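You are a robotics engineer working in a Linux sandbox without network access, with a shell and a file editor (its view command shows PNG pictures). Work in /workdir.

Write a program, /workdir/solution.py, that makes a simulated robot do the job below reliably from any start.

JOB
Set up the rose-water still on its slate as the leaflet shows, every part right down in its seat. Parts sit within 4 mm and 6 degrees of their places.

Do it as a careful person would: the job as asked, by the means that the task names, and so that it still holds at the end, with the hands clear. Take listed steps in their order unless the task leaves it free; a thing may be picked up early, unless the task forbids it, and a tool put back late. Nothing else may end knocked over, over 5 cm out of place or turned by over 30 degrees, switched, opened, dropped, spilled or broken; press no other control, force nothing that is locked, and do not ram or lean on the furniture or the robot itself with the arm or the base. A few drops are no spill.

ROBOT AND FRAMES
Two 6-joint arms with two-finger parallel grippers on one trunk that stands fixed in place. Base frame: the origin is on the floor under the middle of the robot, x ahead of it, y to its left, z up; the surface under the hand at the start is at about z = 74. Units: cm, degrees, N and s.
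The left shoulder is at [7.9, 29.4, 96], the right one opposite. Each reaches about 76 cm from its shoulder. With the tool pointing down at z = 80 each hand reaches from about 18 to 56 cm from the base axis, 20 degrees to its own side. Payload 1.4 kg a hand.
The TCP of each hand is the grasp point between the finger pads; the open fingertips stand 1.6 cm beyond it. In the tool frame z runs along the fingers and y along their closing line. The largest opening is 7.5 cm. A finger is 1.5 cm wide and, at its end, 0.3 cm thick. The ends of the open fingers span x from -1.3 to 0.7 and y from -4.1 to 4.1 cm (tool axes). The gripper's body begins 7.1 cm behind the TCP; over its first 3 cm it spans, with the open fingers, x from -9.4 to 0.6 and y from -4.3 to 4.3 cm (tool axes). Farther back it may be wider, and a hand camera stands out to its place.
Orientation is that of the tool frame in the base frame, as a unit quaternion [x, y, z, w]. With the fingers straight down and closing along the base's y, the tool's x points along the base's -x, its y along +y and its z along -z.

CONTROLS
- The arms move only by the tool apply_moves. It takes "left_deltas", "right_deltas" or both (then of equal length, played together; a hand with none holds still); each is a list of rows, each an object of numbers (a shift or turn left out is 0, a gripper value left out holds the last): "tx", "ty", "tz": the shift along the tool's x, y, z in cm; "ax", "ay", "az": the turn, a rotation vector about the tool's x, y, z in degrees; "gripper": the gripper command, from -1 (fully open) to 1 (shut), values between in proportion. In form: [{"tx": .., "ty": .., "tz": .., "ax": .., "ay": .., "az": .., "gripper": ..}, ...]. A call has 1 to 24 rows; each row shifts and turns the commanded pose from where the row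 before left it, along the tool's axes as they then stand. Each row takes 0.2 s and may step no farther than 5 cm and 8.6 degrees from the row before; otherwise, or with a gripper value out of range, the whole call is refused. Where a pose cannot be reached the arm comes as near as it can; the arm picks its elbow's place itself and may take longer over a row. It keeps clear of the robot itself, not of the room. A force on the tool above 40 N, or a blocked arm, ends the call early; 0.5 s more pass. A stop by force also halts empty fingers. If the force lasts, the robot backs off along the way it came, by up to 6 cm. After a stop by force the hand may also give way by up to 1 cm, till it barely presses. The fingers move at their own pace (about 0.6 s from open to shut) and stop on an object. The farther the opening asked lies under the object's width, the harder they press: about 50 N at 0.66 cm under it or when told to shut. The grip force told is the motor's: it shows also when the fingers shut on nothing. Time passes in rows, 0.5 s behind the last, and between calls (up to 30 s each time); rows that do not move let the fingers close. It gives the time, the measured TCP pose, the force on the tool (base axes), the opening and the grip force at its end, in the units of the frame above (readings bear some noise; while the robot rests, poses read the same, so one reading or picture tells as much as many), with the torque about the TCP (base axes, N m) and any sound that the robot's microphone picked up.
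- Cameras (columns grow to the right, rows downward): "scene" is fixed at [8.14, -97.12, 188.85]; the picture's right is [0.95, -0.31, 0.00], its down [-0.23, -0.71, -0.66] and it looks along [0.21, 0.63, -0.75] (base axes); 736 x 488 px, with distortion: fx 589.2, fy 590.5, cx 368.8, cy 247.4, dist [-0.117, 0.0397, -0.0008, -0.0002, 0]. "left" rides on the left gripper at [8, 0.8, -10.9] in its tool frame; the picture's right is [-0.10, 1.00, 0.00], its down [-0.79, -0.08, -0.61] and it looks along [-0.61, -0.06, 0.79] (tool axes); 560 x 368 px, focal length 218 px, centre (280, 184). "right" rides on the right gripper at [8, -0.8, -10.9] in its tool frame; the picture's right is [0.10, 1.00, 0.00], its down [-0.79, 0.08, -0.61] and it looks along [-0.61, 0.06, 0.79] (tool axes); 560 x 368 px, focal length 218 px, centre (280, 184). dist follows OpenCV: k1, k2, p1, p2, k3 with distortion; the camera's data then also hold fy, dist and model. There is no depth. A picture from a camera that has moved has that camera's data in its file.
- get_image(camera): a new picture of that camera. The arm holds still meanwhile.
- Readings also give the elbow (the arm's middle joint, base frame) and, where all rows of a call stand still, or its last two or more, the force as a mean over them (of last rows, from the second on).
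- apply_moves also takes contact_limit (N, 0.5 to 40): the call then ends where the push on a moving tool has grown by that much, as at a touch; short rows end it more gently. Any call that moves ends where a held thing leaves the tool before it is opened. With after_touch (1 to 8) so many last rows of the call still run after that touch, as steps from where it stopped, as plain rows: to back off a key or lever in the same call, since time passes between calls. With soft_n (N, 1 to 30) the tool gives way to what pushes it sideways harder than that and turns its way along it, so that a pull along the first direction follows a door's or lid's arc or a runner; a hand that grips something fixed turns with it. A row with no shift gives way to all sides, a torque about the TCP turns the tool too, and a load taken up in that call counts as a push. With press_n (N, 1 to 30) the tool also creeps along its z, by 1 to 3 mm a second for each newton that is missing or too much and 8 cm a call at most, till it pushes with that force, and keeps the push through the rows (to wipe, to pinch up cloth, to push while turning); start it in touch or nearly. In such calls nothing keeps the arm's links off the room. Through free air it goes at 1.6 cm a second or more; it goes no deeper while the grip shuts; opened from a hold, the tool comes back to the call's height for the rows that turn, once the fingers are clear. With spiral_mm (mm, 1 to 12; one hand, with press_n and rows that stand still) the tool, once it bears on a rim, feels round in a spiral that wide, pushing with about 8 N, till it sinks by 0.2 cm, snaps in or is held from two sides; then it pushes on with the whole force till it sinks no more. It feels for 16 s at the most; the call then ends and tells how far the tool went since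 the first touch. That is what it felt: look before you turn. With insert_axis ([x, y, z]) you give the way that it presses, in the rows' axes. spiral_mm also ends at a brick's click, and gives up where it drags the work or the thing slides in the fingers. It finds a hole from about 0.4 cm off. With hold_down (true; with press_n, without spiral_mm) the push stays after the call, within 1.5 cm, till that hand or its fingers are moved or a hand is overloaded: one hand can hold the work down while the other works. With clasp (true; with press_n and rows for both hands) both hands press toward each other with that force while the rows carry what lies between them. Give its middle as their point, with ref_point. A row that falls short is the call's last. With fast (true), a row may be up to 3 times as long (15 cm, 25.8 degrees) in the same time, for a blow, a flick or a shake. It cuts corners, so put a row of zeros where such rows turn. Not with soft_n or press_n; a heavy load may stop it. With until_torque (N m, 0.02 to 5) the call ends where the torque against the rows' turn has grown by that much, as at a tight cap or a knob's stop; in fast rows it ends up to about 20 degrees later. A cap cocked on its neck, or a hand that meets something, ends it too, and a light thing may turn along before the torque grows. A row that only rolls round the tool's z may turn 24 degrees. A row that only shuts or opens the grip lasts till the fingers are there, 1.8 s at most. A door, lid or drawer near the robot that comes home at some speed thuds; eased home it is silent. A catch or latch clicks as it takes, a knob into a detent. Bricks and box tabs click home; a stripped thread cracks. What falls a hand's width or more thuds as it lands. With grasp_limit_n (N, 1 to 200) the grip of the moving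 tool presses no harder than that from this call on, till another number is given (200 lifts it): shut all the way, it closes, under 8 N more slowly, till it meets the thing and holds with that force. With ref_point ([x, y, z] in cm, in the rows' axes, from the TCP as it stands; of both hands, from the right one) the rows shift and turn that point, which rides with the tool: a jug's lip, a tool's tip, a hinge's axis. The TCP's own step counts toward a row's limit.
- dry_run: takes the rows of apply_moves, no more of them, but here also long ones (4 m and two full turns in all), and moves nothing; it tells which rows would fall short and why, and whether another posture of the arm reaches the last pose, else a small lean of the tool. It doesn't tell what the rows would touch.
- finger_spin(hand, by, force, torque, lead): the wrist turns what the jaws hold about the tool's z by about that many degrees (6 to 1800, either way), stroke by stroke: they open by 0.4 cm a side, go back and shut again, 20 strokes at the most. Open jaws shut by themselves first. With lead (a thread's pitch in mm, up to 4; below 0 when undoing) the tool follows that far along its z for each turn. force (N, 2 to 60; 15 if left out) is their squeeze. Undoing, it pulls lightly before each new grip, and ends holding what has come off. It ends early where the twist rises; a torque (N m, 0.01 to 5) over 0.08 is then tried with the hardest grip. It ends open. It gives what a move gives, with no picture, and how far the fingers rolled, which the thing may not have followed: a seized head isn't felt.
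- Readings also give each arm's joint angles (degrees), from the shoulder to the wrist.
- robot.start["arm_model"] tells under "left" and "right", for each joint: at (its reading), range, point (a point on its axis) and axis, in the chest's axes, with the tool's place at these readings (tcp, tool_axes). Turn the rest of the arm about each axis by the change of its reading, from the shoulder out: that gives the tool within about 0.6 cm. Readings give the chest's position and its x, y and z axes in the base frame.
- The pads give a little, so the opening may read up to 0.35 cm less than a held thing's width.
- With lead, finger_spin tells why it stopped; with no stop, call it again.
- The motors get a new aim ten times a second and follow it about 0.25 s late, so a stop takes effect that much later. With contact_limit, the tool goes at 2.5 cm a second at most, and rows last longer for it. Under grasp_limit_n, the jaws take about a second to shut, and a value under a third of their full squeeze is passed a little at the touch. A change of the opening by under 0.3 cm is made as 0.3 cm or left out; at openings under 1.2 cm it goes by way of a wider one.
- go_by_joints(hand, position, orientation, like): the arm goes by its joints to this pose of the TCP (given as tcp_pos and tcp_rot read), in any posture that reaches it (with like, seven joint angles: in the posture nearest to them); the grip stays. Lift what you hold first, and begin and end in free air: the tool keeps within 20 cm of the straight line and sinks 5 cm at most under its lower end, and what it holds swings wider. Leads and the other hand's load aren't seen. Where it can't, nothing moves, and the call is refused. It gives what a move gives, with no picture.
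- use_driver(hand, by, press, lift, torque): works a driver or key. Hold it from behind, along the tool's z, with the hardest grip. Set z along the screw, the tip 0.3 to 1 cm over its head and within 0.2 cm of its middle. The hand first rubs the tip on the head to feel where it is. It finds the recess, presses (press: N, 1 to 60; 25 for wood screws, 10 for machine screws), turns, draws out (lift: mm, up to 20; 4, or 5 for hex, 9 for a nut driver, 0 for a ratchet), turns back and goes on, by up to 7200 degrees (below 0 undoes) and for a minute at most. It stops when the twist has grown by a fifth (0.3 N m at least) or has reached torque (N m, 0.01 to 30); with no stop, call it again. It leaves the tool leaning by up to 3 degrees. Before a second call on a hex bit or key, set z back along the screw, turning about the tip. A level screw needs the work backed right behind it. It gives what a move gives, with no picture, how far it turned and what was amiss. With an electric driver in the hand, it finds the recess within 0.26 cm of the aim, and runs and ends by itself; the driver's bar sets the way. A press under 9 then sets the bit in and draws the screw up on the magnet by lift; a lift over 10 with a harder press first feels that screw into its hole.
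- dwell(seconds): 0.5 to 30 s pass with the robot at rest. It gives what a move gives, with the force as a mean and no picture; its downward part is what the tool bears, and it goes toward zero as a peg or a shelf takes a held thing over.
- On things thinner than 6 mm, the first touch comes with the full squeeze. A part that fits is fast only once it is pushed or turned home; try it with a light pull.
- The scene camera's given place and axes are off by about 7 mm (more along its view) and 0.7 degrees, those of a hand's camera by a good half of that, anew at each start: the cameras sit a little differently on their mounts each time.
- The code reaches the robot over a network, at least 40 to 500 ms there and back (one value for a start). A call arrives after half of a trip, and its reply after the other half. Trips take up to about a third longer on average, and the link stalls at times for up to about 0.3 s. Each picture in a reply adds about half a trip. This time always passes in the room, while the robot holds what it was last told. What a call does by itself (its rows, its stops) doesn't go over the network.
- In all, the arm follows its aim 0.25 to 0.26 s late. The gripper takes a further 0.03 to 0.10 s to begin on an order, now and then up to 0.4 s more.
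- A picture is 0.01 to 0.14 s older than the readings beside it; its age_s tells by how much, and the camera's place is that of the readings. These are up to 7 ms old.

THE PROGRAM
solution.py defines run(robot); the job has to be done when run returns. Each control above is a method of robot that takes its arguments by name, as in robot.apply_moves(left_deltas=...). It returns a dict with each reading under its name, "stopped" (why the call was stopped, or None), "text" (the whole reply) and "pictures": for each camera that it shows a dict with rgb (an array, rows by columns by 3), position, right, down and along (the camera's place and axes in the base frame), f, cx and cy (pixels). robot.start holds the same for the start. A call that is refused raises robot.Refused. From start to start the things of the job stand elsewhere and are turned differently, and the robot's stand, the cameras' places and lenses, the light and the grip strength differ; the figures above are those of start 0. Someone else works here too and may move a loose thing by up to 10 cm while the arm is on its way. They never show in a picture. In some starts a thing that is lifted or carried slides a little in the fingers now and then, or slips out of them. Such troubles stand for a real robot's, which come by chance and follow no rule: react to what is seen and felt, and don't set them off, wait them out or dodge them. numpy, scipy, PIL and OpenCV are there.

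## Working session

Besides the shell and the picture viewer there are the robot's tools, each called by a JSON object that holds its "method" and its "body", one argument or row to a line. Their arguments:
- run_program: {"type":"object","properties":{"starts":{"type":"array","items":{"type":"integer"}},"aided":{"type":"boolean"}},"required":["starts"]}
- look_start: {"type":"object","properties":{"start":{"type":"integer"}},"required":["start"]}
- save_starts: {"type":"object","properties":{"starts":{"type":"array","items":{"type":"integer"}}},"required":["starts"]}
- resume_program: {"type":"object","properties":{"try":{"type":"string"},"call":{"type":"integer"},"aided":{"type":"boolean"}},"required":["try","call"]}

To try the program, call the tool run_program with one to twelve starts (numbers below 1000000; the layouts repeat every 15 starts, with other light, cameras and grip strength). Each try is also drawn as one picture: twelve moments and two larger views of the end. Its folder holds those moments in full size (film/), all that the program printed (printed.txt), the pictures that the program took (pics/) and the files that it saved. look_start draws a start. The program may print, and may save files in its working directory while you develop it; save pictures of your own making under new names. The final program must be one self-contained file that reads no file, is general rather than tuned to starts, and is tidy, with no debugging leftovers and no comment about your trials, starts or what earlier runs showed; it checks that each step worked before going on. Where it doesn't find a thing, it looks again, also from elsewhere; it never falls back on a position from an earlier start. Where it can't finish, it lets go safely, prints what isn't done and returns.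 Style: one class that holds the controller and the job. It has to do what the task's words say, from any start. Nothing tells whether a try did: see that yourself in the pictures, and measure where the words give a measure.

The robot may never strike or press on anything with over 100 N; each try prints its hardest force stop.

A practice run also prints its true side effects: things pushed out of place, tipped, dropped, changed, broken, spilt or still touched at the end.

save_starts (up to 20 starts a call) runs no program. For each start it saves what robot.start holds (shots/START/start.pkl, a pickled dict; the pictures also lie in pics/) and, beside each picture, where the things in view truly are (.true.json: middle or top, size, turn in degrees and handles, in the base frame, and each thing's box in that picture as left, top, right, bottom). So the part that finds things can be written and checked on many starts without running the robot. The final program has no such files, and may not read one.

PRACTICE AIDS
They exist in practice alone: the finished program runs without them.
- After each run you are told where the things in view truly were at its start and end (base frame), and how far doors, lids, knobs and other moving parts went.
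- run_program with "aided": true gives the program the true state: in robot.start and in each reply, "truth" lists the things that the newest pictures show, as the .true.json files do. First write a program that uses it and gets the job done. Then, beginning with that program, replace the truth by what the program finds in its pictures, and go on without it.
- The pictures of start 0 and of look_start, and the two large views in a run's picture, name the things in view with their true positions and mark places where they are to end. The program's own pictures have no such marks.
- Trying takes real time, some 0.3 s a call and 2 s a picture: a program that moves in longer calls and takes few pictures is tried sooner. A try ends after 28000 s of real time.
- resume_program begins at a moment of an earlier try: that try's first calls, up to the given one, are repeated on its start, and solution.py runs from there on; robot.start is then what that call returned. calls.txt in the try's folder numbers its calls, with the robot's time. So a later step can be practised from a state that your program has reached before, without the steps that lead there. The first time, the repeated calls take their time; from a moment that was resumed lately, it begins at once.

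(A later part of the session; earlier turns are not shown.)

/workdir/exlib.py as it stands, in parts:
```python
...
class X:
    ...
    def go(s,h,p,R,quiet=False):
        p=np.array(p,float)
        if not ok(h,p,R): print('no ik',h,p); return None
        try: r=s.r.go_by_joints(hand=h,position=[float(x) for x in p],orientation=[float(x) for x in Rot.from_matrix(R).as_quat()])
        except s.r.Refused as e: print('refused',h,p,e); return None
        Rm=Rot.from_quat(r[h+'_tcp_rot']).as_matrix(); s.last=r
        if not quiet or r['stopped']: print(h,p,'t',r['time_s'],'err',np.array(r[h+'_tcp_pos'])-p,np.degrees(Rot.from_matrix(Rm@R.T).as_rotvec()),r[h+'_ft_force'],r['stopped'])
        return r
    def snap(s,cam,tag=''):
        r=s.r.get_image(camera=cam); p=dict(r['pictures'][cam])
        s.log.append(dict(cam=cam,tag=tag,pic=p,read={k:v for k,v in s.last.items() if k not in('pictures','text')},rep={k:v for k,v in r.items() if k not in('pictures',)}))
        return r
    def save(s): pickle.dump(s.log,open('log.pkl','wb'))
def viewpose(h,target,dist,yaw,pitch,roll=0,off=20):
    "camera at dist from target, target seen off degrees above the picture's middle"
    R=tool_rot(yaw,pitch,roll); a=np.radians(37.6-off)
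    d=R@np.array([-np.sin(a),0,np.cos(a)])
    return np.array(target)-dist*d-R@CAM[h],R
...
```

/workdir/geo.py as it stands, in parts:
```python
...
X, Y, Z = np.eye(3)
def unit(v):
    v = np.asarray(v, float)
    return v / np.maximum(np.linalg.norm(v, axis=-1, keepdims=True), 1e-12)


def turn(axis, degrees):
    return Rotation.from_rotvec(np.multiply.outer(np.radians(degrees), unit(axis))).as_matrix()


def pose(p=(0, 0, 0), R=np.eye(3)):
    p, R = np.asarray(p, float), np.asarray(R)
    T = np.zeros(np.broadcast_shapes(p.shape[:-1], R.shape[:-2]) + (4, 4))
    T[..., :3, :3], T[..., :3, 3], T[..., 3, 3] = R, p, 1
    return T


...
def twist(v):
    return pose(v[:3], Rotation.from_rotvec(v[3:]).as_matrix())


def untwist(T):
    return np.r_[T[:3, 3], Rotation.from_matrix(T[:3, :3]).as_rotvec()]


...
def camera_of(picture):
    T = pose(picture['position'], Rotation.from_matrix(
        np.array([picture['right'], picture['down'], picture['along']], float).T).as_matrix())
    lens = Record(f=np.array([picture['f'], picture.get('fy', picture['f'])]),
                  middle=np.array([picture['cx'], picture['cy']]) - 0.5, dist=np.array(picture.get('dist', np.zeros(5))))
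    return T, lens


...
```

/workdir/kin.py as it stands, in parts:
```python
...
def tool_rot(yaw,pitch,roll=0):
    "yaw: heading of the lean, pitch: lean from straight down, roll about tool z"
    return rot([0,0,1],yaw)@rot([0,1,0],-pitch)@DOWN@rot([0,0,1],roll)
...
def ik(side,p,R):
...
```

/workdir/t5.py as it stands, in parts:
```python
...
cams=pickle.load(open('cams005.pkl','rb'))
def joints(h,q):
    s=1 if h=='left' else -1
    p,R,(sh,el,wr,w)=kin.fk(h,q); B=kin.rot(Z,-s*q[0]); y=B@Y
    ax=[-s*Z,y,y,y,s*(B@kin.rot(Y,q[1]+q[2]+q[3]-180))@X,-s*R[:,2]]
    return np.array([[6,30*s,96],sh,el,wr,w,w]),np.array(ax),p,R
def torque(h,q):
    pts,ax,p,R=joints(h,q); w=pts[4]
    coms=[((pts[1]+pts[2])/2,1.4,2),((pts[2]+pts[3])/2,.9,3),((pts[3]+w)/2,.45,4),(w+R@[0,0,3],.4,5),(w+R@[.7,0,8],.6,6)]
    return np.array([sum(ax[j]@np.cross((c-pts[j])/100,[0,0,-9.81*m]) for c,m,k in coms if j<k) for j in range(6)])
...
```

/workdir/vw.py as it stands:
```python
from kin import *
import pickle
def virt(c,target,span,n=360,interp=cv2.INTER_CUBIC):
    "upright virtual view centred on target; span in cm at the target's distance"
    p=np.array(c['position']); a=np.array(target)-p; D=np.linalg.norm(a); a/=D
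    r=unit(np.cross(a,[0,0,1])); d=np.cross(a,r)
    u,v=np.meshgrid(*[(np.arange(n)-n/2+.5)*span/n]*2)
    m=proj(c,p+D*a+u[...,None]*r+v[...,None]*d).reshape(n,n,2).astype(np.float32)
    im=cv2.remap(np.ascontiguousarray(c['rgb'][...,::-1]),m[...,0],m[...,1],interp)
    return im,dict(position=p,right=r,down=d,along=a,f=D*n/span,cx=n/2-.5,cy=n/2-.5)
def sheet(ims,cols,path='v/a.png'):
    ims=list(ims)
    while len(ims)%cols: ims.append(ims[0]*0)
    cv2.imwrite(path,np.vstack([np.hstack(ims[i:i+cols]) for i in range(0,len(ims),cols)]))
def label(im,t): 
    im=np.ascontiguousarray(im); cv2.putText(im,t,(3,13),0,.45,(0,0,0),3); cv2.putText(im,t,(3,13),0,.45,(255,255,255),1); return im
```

```bash
cd /workdir; cat > t6.py <<'EOF'
exec(open('t5.py').read().split("for h in ('left','right'):")[0])
G={'off':[3]*6,'comp':[1]*6,'mount':[.3]*3+[.3]*3,'base':[1]*3+[1]*3,'gain':[3]*6,'quad':[2]*6,'play':[.5]*6,'link':[.4]*6,'tilt':[1]*6}
for h in ('left','right'):
    D=[]
    for e in L:
        if e['cam']!=h or e['tag'] not in cams: continue
        Tr,_=camera_of(e['pic']); Th=pose(e['read'][h+'_tcp_pos'],Rotation.from_quat(e['read'][h+'_tcp_rot']).as_matrix())
        q=kin.ik(h,Th[:3,3],Th[:3,:3]); qp=kin.ik(h,Th[:3,3]+[-.3,0,1],Th[:3,:3])
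        pts,ax,p,R=joints(h,q)
        D.append((e['tag'],q,np.tanh((q-qp)/.1),torque(h,q),inv(Th)@Tr,cams[e['tag']],pts,ax,p))
    q0=np.mean([d[1] for d in D],0)
    def run(use,show=False):
        sd=np.concatenate([G[u] for u in use])
        def res(x):
            v={k:np.zeros(6) for k in G}; v.update(zip(use,x.reshape(-1,6))); out=[]
            for tag,q,dr,tq,Mt,Tc,pts,ax,p0 in D:
                a=np.radians(q-q0)
                p,R,_=kin.fk(h,q+v['off']+v['comp']*tq+v['gain']*np.sin(a)+v['quad']*(1-np.cos(a))+v['play']*dr)
                p=p+v['link'][0]*unit(pts[2]-pts[1])+v['link'][1]*unit(pts[3]-pts[2])+v['link'][2]*unit(pts[4]-pts[3])+v['link'][3]*ax[1]
                T=pose(p,R)
                for j,(c,axx) in enumerate([(pts[1],Z),(pts[1],np.cross(ax[1],Z)),(pts[2],unit(pts[2]-pts[1])),(pts[2],np.cross(ax[1],unit(pts[2]-pts[1]))),(pts[3],unit(pts[3]-pts[2])),(pts[3],np.cross(ax[1],unit(pts[3]-pts[2])))]):
                    if v['tilt'][j]: T=pose(c)@pose(R=turn(axx,v['tilt'][j]))@pose(-c)@T
                B=pose(pts[0])@twist(np.r_[v['base'][:3],np.radians(v['base'][3:])])@pose(-pts[0])
                d=untwist(inv(B@T@Mt@twist(np.r_[v['mount'][:3],np.radians(v['mount'][3:])]))@Tc)
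                out.append(np.r_[d[:3]/.1,np.degrees(d[3:])/.3])
            return np.r_[np.ravel(out),x/sd]
        r=least_squares(res,np.zeros(len(sd)),loss='soft_l1',max_nfev=25); R=r.fun[:-len(sd)].reshape(-1,6)*np.r_[[.1]*3,[.3]*3]
        print(h,use,'cost %.0f'%r.cost,np.median(abs(R),0).round(2))
        if show: print(r.x.reshape(-1,6).round(2))
    b=['off','comp','mount']
    for u in ('base','gain','play','link','tilt'): run(b+[u],u in('base','gain'))
    run(b+['gain','quad'],True); run(b+['base','gain'],True); run(b+['base','gain','quad','play'],True)
EOF
python3 t6.py
```

```text
left ['off', 'comp', 'mount', 'base'] cost 73 [0.04 0.11 0.04 0.16 0.11 0.09]
[[ 0.27  0.28  0.46 -3.8   0.83  1.54]
 [-0.    0.04 -0.02  0.4   0.6   0.  ]
 [-0.22  0.33 -0.    0.14 -0.12 -0.05]
 [-1.56  0.01  0.28  0.07 -0.9  -0.03]]
left ['off', 'comp', 'mount', 'gain'] cost 147 [0.16 0.13 0.11 0.22 0.57 0.11]
[[ 0.49 -1.18  4.12 -4.6   1.03  1.66]
 [ 0.   -0.12 -0.11  0.55 -0.13  0.  ]
 [-0.34  0.45 -0.44 -0.06 -0.06  0.01]
 [ 1.67  0.86 -1.34 -0.45  0.34  0.04]]
left ['off', 'comp', 'mount', 'play'] cost 132 [0.08 0.22 0.11 0.33 0.15 0.11]
left ['off', 'comp', 'mount', 'link'] cost 180 [0.33 0.12 0.15 0.35 0.2  0.18]
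left ['off', 'comp', 'mount', 'tilt'] cost 189 [0.38 0.19 0.15 0.27 0.12 0.26]
left ['off', 'comp', 'mount', 'gain', 'quad'] cost 146 [0.17 0.12 0.11 0.26 0.56 0.13]
[[ 0.49 -0.81  3.89 -4.43  1.05  1.71]
 [ 0.   -0.16 -0.07  0.39 -0.15  0.  ]
 [-0.33  0.46 -0.43 -0.11 -0.06 -0.  ]
 [ 1.66  1.12 -1.3  -0.57  0.29 -0.07]
 [ 0.05 -1.18  0.2  -0.45  0.09 -0.59]]
left ['off', 'comp', 'mount', 'base', 'gain'] cost 72 [0.04 0.11 0.04 0.19 0.1  0.08]
[[ 0.28  0.74  0.65 -4.25  0.89  1.58]
 [ 0.   -0.01 -0.    0.81 -0.06 -0.  ]
 [-0.22  0.26 -0.    0.1  -0.15 -0.07]
 [-1.47 -0.01  0.45  0.09 -0.86 -0.03]
 [ 0.21  0.4   0.11  0.46 -0.32 -0.06]]
left ['off', 'comp', 'mount', 'base', 'gain', 'quad', 'play'] cost 65 [0.05 0.13 0.04 0.17 0.09 0.09]
[[ 0.22  1.31  0.75 -4.33  0.8   1.51]
 [ 0.   -0.08  0.07  0.53  0.09 -0.  ]
 [-0.21  0.24 -0.03  0.06 -0.1  -0.04]
 [-1.31 -0.01  0.57  0.09 -0.92 -0.02]
 [-0.1   0.58 -0.03  0.43 -0.55 -0.09]
 [ 0.07 -0.87  0.51 -0.36 -0.09  0.1 ]
 [-0.33  0.03 -0.12  0.07 -0.25 -0.25]]
right ['off', 'comp', 'mount', 'base'] cost 37 [0.05 0.06 0.07 0.13 0.12 0.13]
[[-1.07  0.76  0.2  -2.78 -4.94  1.88]
 [ 0.    0.06 -0.02  0.3   0.96 -0.  ]
 [-0.26 -0.15 -0.21 -0.31 -0.31 -0.09]
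 [-1.12 -0.63 -0.1  -0.84 -1.7  -0.12]]
right ['off', 'comp', 'mount', 'gain'] cost 125 [0.11 0.14 0.13 0.24 0.41 0.27]
[[-1.59  1.    1.45 -3.97 -3.83  1.23]
 [ 0.   -0.3   0.34 -0.26  0.5   0.  ]
 [-0.39 -0.08 -0.72 -0.36  0.14  0.23]
 [ 1.34  2.06 -1.33 -1.34  0.96 -0.38]]
right ['off', 'comp', 'mount', 'play'] cost 116 [0.07 0.18 0.09 0.17 0.23 0.3 ]
right ['off', 'comp', 'mount', 'link'] cost 134 [0.2  0.14 0.11 0.1  0.23 0.35]
right ['off', 'comp', 'mount', 'tilt'] cost 149 [0.26 0.19 0.1  0.28 0.25 0.37]
right ['off', 'comp', 'mount', 'gain', 'quad'] cost 121 [0.1  0.16 0.1  0.22 0.41 0.24]
[[-1.78  0.94  1.15 -3.97 -3.82  1.13]
 [ 0.   -0.29  0.41 -0.32  0.48  0.  ]
 [-0.35 -0.01 -0.71 -0.55  0.14  0.22]
 [ 1.47  1.72 -1.36 -1.23  0.52 -0.32]
 [ 2.17  0.77  0.04  0.46 -0.69  0.22]]
right ['off', 'comp', 'mount', 'base', 'gain'] cost 35 [0.04 0.06 0.06 0.13 0.1  0.12]
[[-1.08  0.79  0.39 -2.87 -4.93  1.91]
 [ 0.    0.03  0.02  0.17  0.2  -0.  ]
 [-0.26 -0.15 -0.24 -0.27 -0.3  -0.09]
 [-0.99 -0.62 -0.09 -0.87 -1.67 -0.12]
 [ 0.29  0.25 -0.09 -0.18 -0.26 -0.08]]
right ['off', 'comp', 'mount', 'base', 'gain', 'quad', 'play'] cost 32 [0.04 0.05 0.05 0.19 0.07 0.11]
[[-1.14  0.24 -0.12 -2.72 -4.83  1.89]
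 [ 0.    0.08  0.09  0.06  0.15 -0.  ]
 [-0.24 -0.14 -0.2  -0.31 -0.25 -0.08]
 [-1.05 -0.63 -0.11 -0.83 -1.52 -0.12]
 [-0.23 -0.25 -0.06 -0.12 -0.42 -0.04]
 [ 0.17  0.62  0.31  0.28 -0.43  0.05]
 [-0.23  0.01 -0.    0.06 -0.08  0.07]]
```

```bash
cd /workdir
cat > solution.py <<'EOF'
import sys; sys.path.insert(0,'/workdir')
from exlib import *
def run(robot):
    x=X(robot); h='left'; out=[]
    R=tool_rot(-25,40); p=np.array([55,8,95.]); x.go(h,p,R)
    def do(tag,ds,**kw):
        nonlocal p
        rr=[]
        for d in ds:
            t=R.T@np.array(d,float); rr.append(dict(tx=t[0],ty=t[1],tz=t[2])); p=p+d
        r=robot.apply_moves(left_deltas=rr,**kw); pm,Rm=pose(r,h)
        print('%-8s'%tag,'t%.1f'%r['time_s'],'cmd',p,'meas',pm,'err',pm-p,'dq',ik(h,pm,Rm)-ik(h,p,R),'F',r[h+'_ft_force'],r['stopped'] or '')
        return r
    z=[0,0,0]
    for i in range(3): do('rest',[z])
    r=robot.dwell(seconds=3); print(pose(r,h)[0])
    for i in range(8): do('z-.1',[[0,0,-.1]])
    for i in range(8): do('z+.1',[[0,0,.1]])
    for i in range(6): do('x+.1',[[.1,0,0]])
    for i in range(6): do('y+.1',[[0,.1,0]])
    for i in range(4): do('y-.2',[[0,-.2,0]])
    for i in range(3): do('z-1',[[0,0,-1]])
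    do('rest',[z]*5)
    for i in range(3): do('z+1',[[0,0,1]])
    do('rest',[z]*5)
    do('z-3 slow',[[0,0,-.2]]*15)
    do('z+3 lim',[[0,0,1]]*3,contact_limit=15)
    do('z-3 lim',[[0,0,-1]]*3,contact_limit=15)
    do('x-5',[[-1,0,0]]*5)
    do('x+5',[[1,0,0]]*5)
    r=do('rest',[z]*5); print(r['text'])
EOF
```

```text
(no output)
```

{"method": "run_program", "body": {
  "starts": [0]
}}

```text
start 0: the program ran to its end; ended at 66 s after 51 calls; force stops 0; side effects: none; picture: runs/006_start0/film.png
truly, at the start (base frame, cm): spirit burner middle [34.0, 17.0, 75.6], turned -85.0 degrees; wick holder middle [66.5, -20.5, 77.9], turned -90.0 degrees; black stove ring middle [60.6, 25.6, 78.0], turned 0.0 degrees; copper boiler middle [46.6, 43.3, 78.4], turned -141.0 degrees; petal sieve middle [46.0, 23.6, 75.4], turned 92.0 degrees; petal column middle [63.4, 49.8, 76.9], turned 87.0 degrees; copper helmet middle [35.5, 27.7, 77.4], turned -86.0 degrees; receiving bottle middle [37.2, -37.7, 77.3], turned 175.0 degrees; steel drip cone middle [44.2, -33.0, 75.9], turned 127.0 degrees; black tripod middle [42.7, -49.6, 79.9], turned -137.0 degrees; cooler pot middle [33.3, -14.9, 77.8], turned -178.0 degrees; cooling coil middle [51.9, -24.0, 79.9], turned -92.0 degrees; vapour pipe middle [38.3, 2.2, 79.7], turned -65.0 degrees; dial thermometer middle [65.9, -4.0, 75.5], turned -69.0 degrees; stepped rest middle [38.3, 2.2, 77.4], turned -65.0 degrees; slate base middle [54.8, 0.0, 75.3], turned -90.0 degrees
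truly, at the end (base frame, cm): spirit burner middle [34.0, 17.0, 75.6], turned -85.0 degrees; wick holder middle [66.5, -20.5, 77.9], turned -90.0 degrees; black stove ring middle [60.6, 25.6, 78.0], turned 0.0 degrees; copper boiler middle [46.6, 43.3, 78.4], turned -141.0 degrees; petal sieve middle [46.0, 23.6, 75.4], turned 92.0 degrees; petal column middle [63.4, 49.8, 76.9], turned 87.0 degrees; copper helmet middle [35.5, 27.7, 77.4], turned -86.0 degrees; receiving bottle middle [37.2, -37.7, 77.3], turned 175.0 degrees; steel drip cone middle [44.2, -33.0, 75.9], turned 127.0 degrees; black tripod middle [42.7, -49.6, 79.9], turned -137.0 degrees; cooler pot middle [33.3, -14.9, 77.8], turned -178.0 degrees; cooling coil middle [51.9, -24.0, 79.9], turned -92.0 degrees; vapour pipe middle [38.3, 2.2, 79.7], turned -65.0 degrees; dial thermometer middle [65.9, -4.0, 75.5], turned -69.0 degrees; slate base middle [54.8, 0.0, 75.3], turned -90.0 degrees; stepped rest middle [38.3, 2.2, 77.4], turned -65.0 degrees
-0.97 -0.11  0.47 -0.12 -0.15] F [0.5, 0.8, 2.1] 
rest     t47.3 cmd [55.6  7.8 92. ] meas [55.59  7.98 92.84] err [-0.01  0.18  0.84] dq [-0.2  -0.92 -0.2   0.61 -0.14 -0.14] F [1.2, 0.8, 1.9] 
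z+1      t48.5 cmd [55.6  7.8 93. ] meas [55.47  8.04 92.87] err [-0.13  0.24 -0.13] dq [-0.2  -0.5   1.12 -0.64 -0.11 -0.12] F [-4.7, 2.2, -1.7] 
z+1      t49.5 cmd [55.6  7.8 94. ] meas [55.55  7.91 93.69] err [-0.05  0.11 -0.31] dq [-0.1  -0.17  0.99 -0.85 -0.05 -0.04] F [-2.3, 1.9, -2.1] 
z+1      t50.6 cmd [55.6  7.8 95. ] meas [55.59  7.9  94.54] err [-0.01  0.1  -0.46] dq [-0.1  -0.07  1.18 -1.13 -0.05 -0.05] F [-2.1, 1.9, -1.7] 
rest     t52.4 cmd [55.6  7.8 95. ] meas [55.6   7.89 94.55] err [-0.    0.09 -0.45] dq [-0.1  -0.04  1.11 -1.09 -0.05 -0.05] F [-0.4, 0.8, -2.0] 
z-3 slow t56.4 cmd [55.6  7.8 92. ] meas [55.62  7.86 92.79] err [0.02 0.06 0.79] dq [-0.07 -0.81 -0.21  0.41 -0.04 -0.05] F [1.3, -0.4, 1.1] 
z+3 lim  t58.4 cmd [55.6  7.8 95. ] meas [55.57  7.89 94.54] err [-0.03  0.09 -0.46] dq [-0.09  0.02  0.96 -0.86 -0.05 -0.01] F [-2.5, 1.5, -2.1] 
z-3 lim  t60.5 cmd [55.6  7.8 92. ] meas [55.58  7.85 92.78] err [-0.02  0.05  0.78] dq [-0.04 -0.88 -0.07  0.34 -0.02 -0.02] F [1.7, -0.4, 2.2] 
x-5      t62.4 cmd [50.6  7.8 92. ] meas [50.64  7.83 91.52] err [ 0.04  0.03 -0.48] dq [-0.13  0.79 -0.38  0.28 -0.28 -0.17] F [6.2, -2.4, 0.7] 
x+5      t64.2 cmd [55.6  7.8 92. ] meas [55.32  7.7  92.31] err [-0.28 -0.1   0.31] dq [ 0.35 -1.18  1.53 -1.04  0.55  0.4 ] F [-5.3, 2.5, -1.5] 
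rest     t66.1 cmd [55.6  7.8 92. ] meas [55.34  7.71 92.34] err [-0.26 -0.09  0.34] dq [ 0.33 -1.16  1.43 -0.96  0.54  0.39] F [-5.6, 2.0, -1.3] 
time_s: 66.1
left_tcp_pos: [55.34, 7.71, 92.34]
left_tcp_rot: [0.201, 0.916, -0.073, 0.34]
left_ft_force: [-5.6, 2.0, -1.3]
left_mean force: [-4.69, 1.68, -0.72]
left_wrist_torque: [0.03, -0.05, 0.07]
left_grip_width: 7.5
left_gripper_force: 0.2
left_joint angles: [24.3, 34.5, 0.0, 79.2, 25.6, 89.8, -0.4]
left_elbow: [21.42, 23.0, 117.8]
right_tcp_pos: [28.66, -42.87, 96.76]
right_tcp_rot: [0.003, 1.0, -0.006, 0.0]
right_ft_force: [0.3, -0.6, 0.4]
right_mean force: [-0.14, 0.06, 0.25]
right_wrist_torque: [0.0, 0.02, -0.02]
right_grip_width: 7.5
right_gripper_force: 0.2
right_joint angles: [-25.1, 5.8, 0.0, 101.3, 72.6, 90.7, -24.8]
right_elbow: [10.21, -32.01, 122.31]
left joints allow a turn about the tool's z of: [120.0, -120.0]
chest position: [0.01, -0.0, 95.99]
chest axes: [[1.0, 0.0, 0.0], [0.0, 1.0, 0.0], [0.0, 0.0, 1.0]]
```

```bash
cd /workdir; head -62 runs/006_start0/printed.txt | sed 's/  */ /g'
```

```text
left [55. 8. 95.] t 1.2 err [-0.42 0.38 0.11] [-0.19 0.43 0.44] [-6.0, 2.0, -1.8] None
rest t2.3 cmd [55. 8. 95.] meas [54.63 8.26 95.26] err [-0.37 0.26 0.26] dq [-0.17 -1.2 1.32 -0.19 -0.14 0.42] F [-4.5, 3.0, -0.8] 
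rest t3.4 cmd [55. 8. 95.] meas [54.64 8.26 95.26] err [-0.36 0.26 0.26] dq [-0.18 -1.18 1.28 -0.18 -0.15 0.41] F [-4.9, 2.3, -1.4] 
rest t4.4 cmd [55. 8. 95.] meas [54.64 8.25 95.27] err [-0.36 0.25 0.27] dq [-0.17 -1.16 1.23 -0.13 -0.18 0.31] F [-4.0, 2.6, -1.4] 
[54.66 8.23 95.28]
z-.1 t9.3 cmd [55. 8. 94.9] meas [54.69 8.19 95.06] err [-0.31 0.19 0.16] dq [-0.14 -0.75 0.73 0.21 -0.2 0.37] F [-3.4, 1.5, -1.2] 
z-.1 t10.3 cmd [55. 8. 94.8] meas [54.7 8.18 95.06] err [-0.3 0.18 0.26] dq [-0.14 -0.74 0.48 0.45 -0.2 0.38] F [-2.8, 2.3, -0.4] 
z-.1 t11.4 cmd [55. 8. 94.7] meas [54.73 8.19 95.09] err [-0.27 0.19 0.39] dq [-0.15 -0.92 0.59 0.27 -0.17 0.33] F [-2.6, 1.1, 0.1] 
z-.1 t12.4 cmd [55. 8. 94.6] meas [54.84 8.11 95.11] err [-0.16 0.11 0.51] dq [-0.1 -0.71 0.04 0.51 -0.12 0.36] F [-1.4, 0.8, 0.5] 
z-.1 t13.5 cmd [55. 8. 94.5] meas [54.89 8.08 95.13] err [-0.11 0.08 0.63] dq [-0.12 -0.83 0.08 0.31 -0.2 0.35] F [-0.6, 1.0, 1.2] 
z-.1 t14.5 cmd [55. 8. 94.4] meas [54.95 8.11 94.98] err [-0.05 0.11 0.58] dq [-0.15 -0.61 -0.21 0.51 -0.13 0.29] F [-1.3, 0.8, 1.3] 
z-.1 t15.6 cmd [55. 8. 94.3] meas [54.99 8.04 95.05] err [-0.01 0.04 0.75] dq [-0.12 -0.72 -0.29 0.43 -0.18 0.32] F [-0.5, 0.8, 2.4] 
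z-.1 t16.6 cmd [55. 8. 94.2] meas [55.01 8.03 94.94] err [0.01 0.03 0.74] dq [-0.12 -0.67 -0.35 0.44 -0.18 0.32] F [-0.5, 0.8, 1.7] 
z+.1 t17.7 cmd [55. 8. 94.3] meas [55.01 8.05 94.95] err [0.01 0.05 0.65] dq [-0.14 -0.67 -0.15 0.24 -0.2 0.3 ] F [0.7, 0.4, 0.8] 
z+.1 t18.7 cmd [55. 8. 94.4] meas [55.01 8.05 94.93] err [0.01 0.05 0.53] dq [-0.15 -0.52 -0.18 0.26 -0.21 0.33] F [0.2, -0.3, 2.3] 
z+.1 t19.8 cmd [55. 8. 94.5] meas [55.02 8.08 94.95] err [0.02 0.08 0.45] dq [-0.16 -0.73 0.46 -0.42 -0.15 0.38] F [-2.3, -0.1, 0.1] 
z+.1 t20.8 cmd [55. 8. 94.6] meas [55.01 8.05 94.93] err [0.01 0.05 0.33] dq [-0.15 -0.47 0.2 -0.17 -0.21 0.33] F [-1.1, 0.5, 0.1] 
z+.1 t21.8 cmd [55. 8. 94.7] meas [55. 8.01 94.93] err [0. 0.01 0.23] dq [-0.1 -0.43 0.37 -0.37 -0.18 0.37] F [-2.5, 1.1, 0.0] 
z+.1 t23.1 cmd [55. 8. 94.8] meas [54.98 8.04 94.93] err [-0.02 0.04 0.13] dq [-0.12 -0.49 0.68 -0.63 -0.2 0.35] F [-3.6, 0.8, -1.2] 
z+.1 t24.2 cmd [55. 8. 94.9] meas [54.95 8.07 94.9 ] err [-0.05 0.07 0. ] dq [-0.1 -0.54 1.05 -0.92 -0.08 0.33] F [-3.1, 0.9, -1.6] 
z+.1 t25.3 cmd [55. 8. 95.] meas [54.96 8.07 94.9 ] err [-0.04 0.07 -0.1 ] dq [-0.1 -0.5 1.22 -1.13 -0.08 0.32] F [-3.6, 2.3, -0.5] 
x+.1 t26.3 cmd [55.1 8. 95. ] meas [54.96 8.08 95.03] err [-0.14 0.08 0.03] dq [-0.06 -0.76 1.33 -0.98 -0.05 0.35] F [-4.3, 1.8, -1.0] 
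x+.1 t27.4 cmd [55.2 8. 95. ] meas [55.13 8.07 95.28] err [-0.07 0.07 0.28] dq [-0.12 -0.8 0.9 -0.7 -0.14 0.43] F [-4.5, 2.5, -0.8] 
x+.1 t28.5 cmd [55.3 8. 95. ] meas [55.25 8. 95.32] err [-0.05 0. 0.32] dq [-0.04 -0.77 0.83 -0.74 -0.11 0.37] F [-4.7, 2.3, -0.8] 
x+.1 t29.6 cmd [55.4 8. 95. ] meas [55.32 8.01 95.28] err [-0.08 0.01 0.28] dq [-0.04 -0.85 1.04 -0.88 -0.11 0.37] F [-3.9, 2.8, -0.8] 
x+.1 t30.6 cmd [55.5 8. 95. ] meas [55.46 8. 95.33] err [-0.04 0. 0.33] dq [-0.01 -0.74 0.74 -0.67 0.02 0.36] F [-3.7, 0.7, -0.8] 
x+.1 t31.7 cmd [55.6 8. 95. ] meas [55.54 7.93 95.34] err [-0.06 -0.07 0.34] dq [ 0.08 -0.72 0.69 -0.64 0.07 0.43] F [-6.5, 2.5, -1.2] 
y+.1 t32.7 cmd [55.6 8.1 95. ] meas [55.57 8.05 95.35] err [-0.03 -0.05 0.35] dq [ 0.05 -0.76 0.79 -0.8 0.07 0.4 ] F [-4.7, 1.7, -2.5] 
y+.1 t33.8 cmd [55.6 8.2 95. ] meas [55.56 8.01 95.34] err [-0.04 -0.19 0.34] dq [ 0.21 -0.64 0.62 -0.75 0.18 0.52] F [-2.7, 0.4, -1.0] 
y+.1 t34.8 cmd [55.6 8.3 95. ] meas [55.58 8.05 95.34] err [-0.02 -0.25 0.34] dq [ 0.27 -0.54 0.45 -0.69 0.21 0.57] F [-3.1, 0.4, -0.5] 
y+.1 t35.9 cmd [55.6 8.4 95. ] meas [55.59 8.12 95.36] err [-0.01 -0.28 0.36] dq [ 0.34 -0.46 0.27 -0.55 0.32 0.47] F [-0.4, -1.2, 0.1] 
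y+.1 t37.0 cmd [55.6 8.5 95. ] meas [55.63 8.2 95.35] err [ 0.03 -0.3 0.35] dq [ 0.34 -0.35 0.11 -0.51 0.32 0.48] F [-0.7, 0.1, -0.2] 
y+.1 t38.0 cmd [55.6 8.6 95. ] meas [55.67 8.31 95.33] err [ 0.07 -0.29 0.33] dq [ 0.31 -0.26 0.03 -0.51 0.3 0.45] F [-0.9, 0.4, 0.1] 
y-.2 t39.0 cmd [55.6 8.4 95. ] meas [55.66 8.27 95.33] err [ 0.06 -0.13 0.33] dq [ 0.13 -0.45 0.31 -0.61 0.19 0.32] F [-2.8, 0.7, 0.3] 
y-.2 t40.1 cmd [55.6 8.2 95. ] meas [55.62 8.11 95.32] err [ 0.02 -0.09 0.32] dq [ 0.1 -0.57 0.53 -0.69 0.14 0.19] F [-6.5, 3.6, -2.6] 
y-.2 t41.2 cmd [55.6 8. 95. ] meas [55.61 8.07 95.35] err [0.01 0.07 0.35] dq [-0.07 -0.76 0.76 -0.73 0.02 0.06] F [-3.9, 1.9, -0.8] 
y-.2 t42.2 cmd [55.6 7.8 95. ] meas [55.58 8.05 95.35] err [-0.02 0.25 0.35] dq [-0.25 -1.01 1.17 -0.88 -0.1 -0.09] F [-4.0, 1.4, -0.8] 
z-1 t43.3 cmd [55.6 7.8 94. ] meas [55.68 7.99 95.01] err [0.08 0.19 1.01] dq [-0.27 -0.99 -0.29 0.4 -0.24 -0.2 ] F [0.2, 0.2, 1.7] 
z-1 t44.4 cmd [55.6 7.8 93. ] meas [55.58 8.03 93.93] err [-0.02 0.23 0.93] dq [-0.24 -1.18 0.13 0.29 -0.13 -0.2 ] F [-0.4, 0.3, 2.3] 
z-1 t45.4 cmd [55.6 7.8 92. ] meas [55.61 7.98 92.86] err [0.01 0.18 0.86] dq [-0.2 -0.97 -0.11 0.47 -0.12 -0.15] F [0.5, 0.8, 2.1] 
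rest t47.3 cmd [55.6 7.8 92. ] meas [55.59 7.98 92.84] err [-0.01 0.18 0.84] dq [-0.2 -0.92 -0.2 0.61 -0.14 -0.14] F [1.2, 0.8, 1.9] 
z+1 t48.5 cmd [55.6 7.8 93. ] meas [55.47 8.04 92.87] err [-0.13 0.24 -0.13] dq [-0.2 -0.5 1.12 -0.64 -0.11 -0.12] F [-4.7, 2.2, -1.7] 
z+1 t49.5 cmd [55.6 7.8 94. ] meas [55.55 7.91 93.69] err [-0.05 0.11 -0.31] dq [-0.1 -0.17 0.99 -0.85 -0.05 -0.04] F [-2.3, 1.9, -2.1] 
z+1 t50.6 cmd [55.6 7.8 95. ] meas [55.59 7.9 94.54] err [-0.01 0.1 -0.46] dq [-0.1 -0.07 1.18 -1.13 -0.05 -0.05] F [-2.1, 1.9, -1.7] 
rest t52.4 cmd [55.6 7.8 95. ] meas [55.6 7.89 94.55] err [-0. 0.09 -0.45] dq [-0.1 -0.04 1.11 -1.09 -0.05 -0.05] F [-0.4, 0.8, -2.0] 
z-3 slow t56.4 cmd [55.6 7.8 92. ] meas [55.62 7.86 92.79] err [0.02 0.06 0.79] dq [-0.07 -0.81 -0.21 0.41 -0.04 -0.05] F [1.3, -0.4, 1.1] 
z+3 lim t58.4 cmd [55.6 7.8 95. ] meas [55.57 7.89 94.54] err [-0.03 0.09 -0.46] dq [-0.09 0.02 0.96 -0.86 -0.05 -0.01] F [-2.5, 1.5, -2.1] 
z-3 lim t60.5 cmd [55.6 7.8 92. ] meas [55.58 7.85 92.78] err [-0.02 0.05 0.78] dq [-0.04 -0.88 -0.07 0.34 -0.02 -0.02] F [1.7, -0.4, 2.2] 
x-5 t62.4 cmd [50.6 7.8 92. ] meas [50.64 7.83 91.52] err [ 0.04 0.03 -0.48] dq [-0.13 0.79 -0.38 0.28 -0.28 -0.17] F [6.2, -2.4, 0.7] 
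x+5 t64.2 cmd [55.6 7.8 92. ] meas [55.32 7.7 92.31] err [-0.28 -0.1 0.31] dq [ 0.35 -1.18 1.53 -1.04 0.55 0.4 ] F [-5.3, 2.5, -1.5] 
rest t66.1 cmd [55.6 7.8 92. ] meas [55.34 7.71 92.34] err [-0.26 -0.09 0.34] dq [ 0.33 -1.16 1.43 -0.96 0.54 0.39] F [-5.6, 2.0, -1.3] 
time_s: 66.1
left_tcp_pos: [55.34, 7.71, 92.34]
left_tcp_rot: [0.201, 0.916, -0.073, 0.34]
left_ft_force: [-5.6, 2.0, -1.3]
left_mean force: [-4.69, 1.68, -0.72]
left_wrist_torque: [0.03, -0.05, 0.07]
left_grip_width: 7.5
left_gripper_force: 0.2
left_joint angles: [24.3, 34.5, 0.0, 79.2, 25.6, 89.8, -0.4]
left_elbow: [21.42, 23.0, 117.8]
right_tcp_pos: [28.66, -42.87, 96.76]
```

```bash
cd /workdir
cat > solution.py <<'EOF'
import sys; sys.path.insert(0,'/workdir')
from exlib import *
def run(robot):
    x=X(robot)
    def grip(g):
        x.last=robot.apply_moves(right_deltas=[dict(gripper=g)]*4); print(g,x.last['right_grip_width'])
    x.go('left',[40,30,110],tool_rot(0,30))
    x.go('right',[45,-20,100],tool_rot(15,35))
    for g in (-1,-.5,0,.5,1): grip(g); x.snap('right',f'own{g}')
    grip(-1)
    for tag,(yaw,pitch,roll) in dict(side=(0,40,0),under=(0,40,-80),over=(0,40,80),front=(60,60,0)).items():
        R=tool_rot(yaw,pitch,roll); p=np.array([52,-10,100.])
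        if not x.go('right',p,R): continue
        c=p+R@[0,0,-5]
        for yw,pt in ((-85,50),(-60,60),(-90,40)):
            pl,Rl=viewpose('left',c,27,yw,pt,off=14)
            if x.go('left',pl,Rl): x.snap('left',tag); break
        x.snap('right',tag)
        x.go('left',[40,30,110],tool_rot(0,30))
    x.save()
EOF
```

```text
(no output)
```

{"method": "run_program", "body": {
  "starts": [0]
}}

```text
start 0: the program ran to its end; ended at 39 s after 33 calls; force stops 0; side effects: none; picture: runs/007_start0/film.png
truly, at the start (base frame, cm): spirit burner middle [34.0, 17.0, 75.6], turned -85.0 degrees; wick holder middle [66.5, -20.5, 77.9], turned -90.0 degrees; black stove ring middle [60.6, 25.6, 78.0], turned 0.0 degrees; copper boiler middle [46.6, 43.3, 78.4], turned -141.0 degrees; petal sieve middle [46.0, 23.6, 75.4], turned 92.0 degrees; petal column middle [63.4, 49.8, 76.9], turned 87.0 degrees; copper helmet middle [35.5, 27.7, 77.4], turned -86.0 degrees; receiving bottle middle [37.2, -37.7, 77.3], turned 175.0 degrees; steel drip cone middle [44.2, -33.0, 75.9], turned 127.0 degrees; black tripod middle [42.7, -49.6, 79.9], turned -137.0 degrees; cooler pot middle [33.3, -14.9, 77.8], turned -178.0 degrees; cooling coil middle [51.9, -24.0, 79.9], turned -92.0 degrees; vapour pipe middle [38.3, 2.2, 79.7], turned -65.0 degrees; dial thermometer middle [65.9, -4.0, 75.5], turned -69.0 degrees; stepped rest middle [38.3, 2.2, 77.4], turned -65.0 degrees; slate base middle [54.8, 0.0, 75.3], turned -90.0 degrees
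truly, at the end (base frame, cm): spirit burner middle [34.0, 17.0, 75.6], turned -85.0 degrees; wick holder middle [66.5, -20.5, 77.9], turned -90.0 degrees; black stove ring middle [60.6, 25.6, 78.0], turned 0.0 degrees; copper boiler middle [46.6, 43.3, 78.4], turned -141.0 degrees; petal sieve middle [46.0, 23.6, 75.4], turned 92.0 degrees; petal column middle [63.4, 49.8, 76.9], turned 87.0 degrees; copper helmet middle [35.5, 27.7, 77.4], turned -86.0 degrees; receiving bottle middle [37.2, -37.7, 77.3], turned 175.0 degrees; steel drip cone middle [44.2, -33.0, 75.9], turned 127.0 degrees; black tripod middle [42.7, -49.6, 79.9], turned -137.0 degrees; cooler pot middle [33.3, -14.9, 77.8], turned -178.0 degrees; cooling coil middle [51.9, -24.0, 79.9], turned -92.0 degrees; vapour pipe middle [38.3, 2.2, 79.7], turned -65.0 degrees; dial thermometer middle [65.9, -4.0, 75.5], turned -69.0 degrees; slate base middle [54.8, 0.0, 75.3], turned -90.0 degrees; stepped rest middle [38.3, 2.2, 77.4], turned -65.0 degrees
left [ 40.  30. 110.] t 1.1 err [ 0.05 -0.21 -0.18] [-0.11 -0.02 -0.03] [-3.5, -1.4, -4.3] None
right [ 45. -20. 100.] t 2.6 err [-0.25 -0.37 -0.7 ] [-0.53  1.17 -0.06] [1.9, -0.4, -1.5] None
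-1 7.5
-0.5 5.61
0 3.8
0.5 1.89
1 0.0
-1 7.5
right [ 52. -10. 100.] t 17.9 err [-0.21 -0.22  0.07] [0.06 0.01 0.51] [-7.3, -4.1, -3.3] None
no ik left [ 46.91   2.29 110.58]
left [ 41.4    1.2  108.32] t 19.2 err [0.21 0.29 0.57] [-0.17 -0.28  1.09] [2.6, -1.8, 2.4] None
left [ 40.  30. 110.] t 21.7 err [ 0.19 -0.24 -0.71] [-0.01  0.45 -0.83] [0.0, 0.4, -0.5] None
right [ 52. -10. 100.] t 23.3 err [ 0.04 -0.08  0.52] [ 0.96 -0.26 -0.37] [-1.2, -2.0, 1.2] None
no ik left [ 46.91   2.29 110.58]
left [ 41.4    1.2  108.32] t 24.7 err [0.18 0.36 0.63] [-0.12 -0.19  1.06] [-1.6, 0.6, 0.9] None
left [ 40.  30. 110.] t 27.1 err [ 0.18 -0.22 -0.71] [ 0.21  0.68 -0.78] [-0.8, -1.2, -2.9] None
right [ 52. -10. 100.] t 29.1 err [ 0.06  0.09 -0.5 ] [-0.74  0.7   0.24] [2.4, 1.5, 0.9] None
no ik left [ 46.91   2.29 110.58]
left [ 41.4    1.2  108.32] t 30.5 err [0.21 0.23 0.6 ] [-0.17 -0.52  0.85] [1.2, 0.2, 2.5] None
left [ 40.  30. 110.] t 33.0 err [ 0.24 -0.24 -0.61] [ 0.32  0.45 -0.75] [0.0, 0.0, -1.1] None
right [ 52. -10. 100.] t 34.9 err [-0.05  0.07  0.64] [ 0.04 -0.43 -0.44] [-2.0, 0.6, 0.1] None
no ik left [ 47.96  -1.46 109.25]
left [ 42.45  -2.55 106.99] t 36.4 err [0.15 0.23 0.82] [-0.64 -0.61  0.75] [0.7, 0.0, 2.3] None
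left [ 40.  30. 110.] t 38.8 err [ 0.21 -0.21 -0.47] [ 0.24  0.34 -0.89] [0.6, -1.0, -0.8] None
```

```bash
cd /workdir; python3 -c "
from vw import *
L=pickle.load(open('runs/007_start0/log.pkl','rb'))
ims=[]
for e in L:
    if e['cam']=='left':
        p=np.array(e['read']['right_tcp_pos']);R=Rot.from_quat(e['read']['right_tcp_rot']).as_matrix()
        ims.append(label(virt(e['pic'],p+R@[0,0,-7],30,520)[0],e['tag']))
for e in L:
    if e['tag'] in('own0','own1'): ims.append(cv2.resize(e['pic']['rgb'][108:368,150:410,::-1],None,fx=2,fy=2,interpolation=cv2.INTER_CUBIC))
sheet([((i/255.)**.6*255).astype(np.uint8) for i in ims],3)
"
```

```text
(no output)
```

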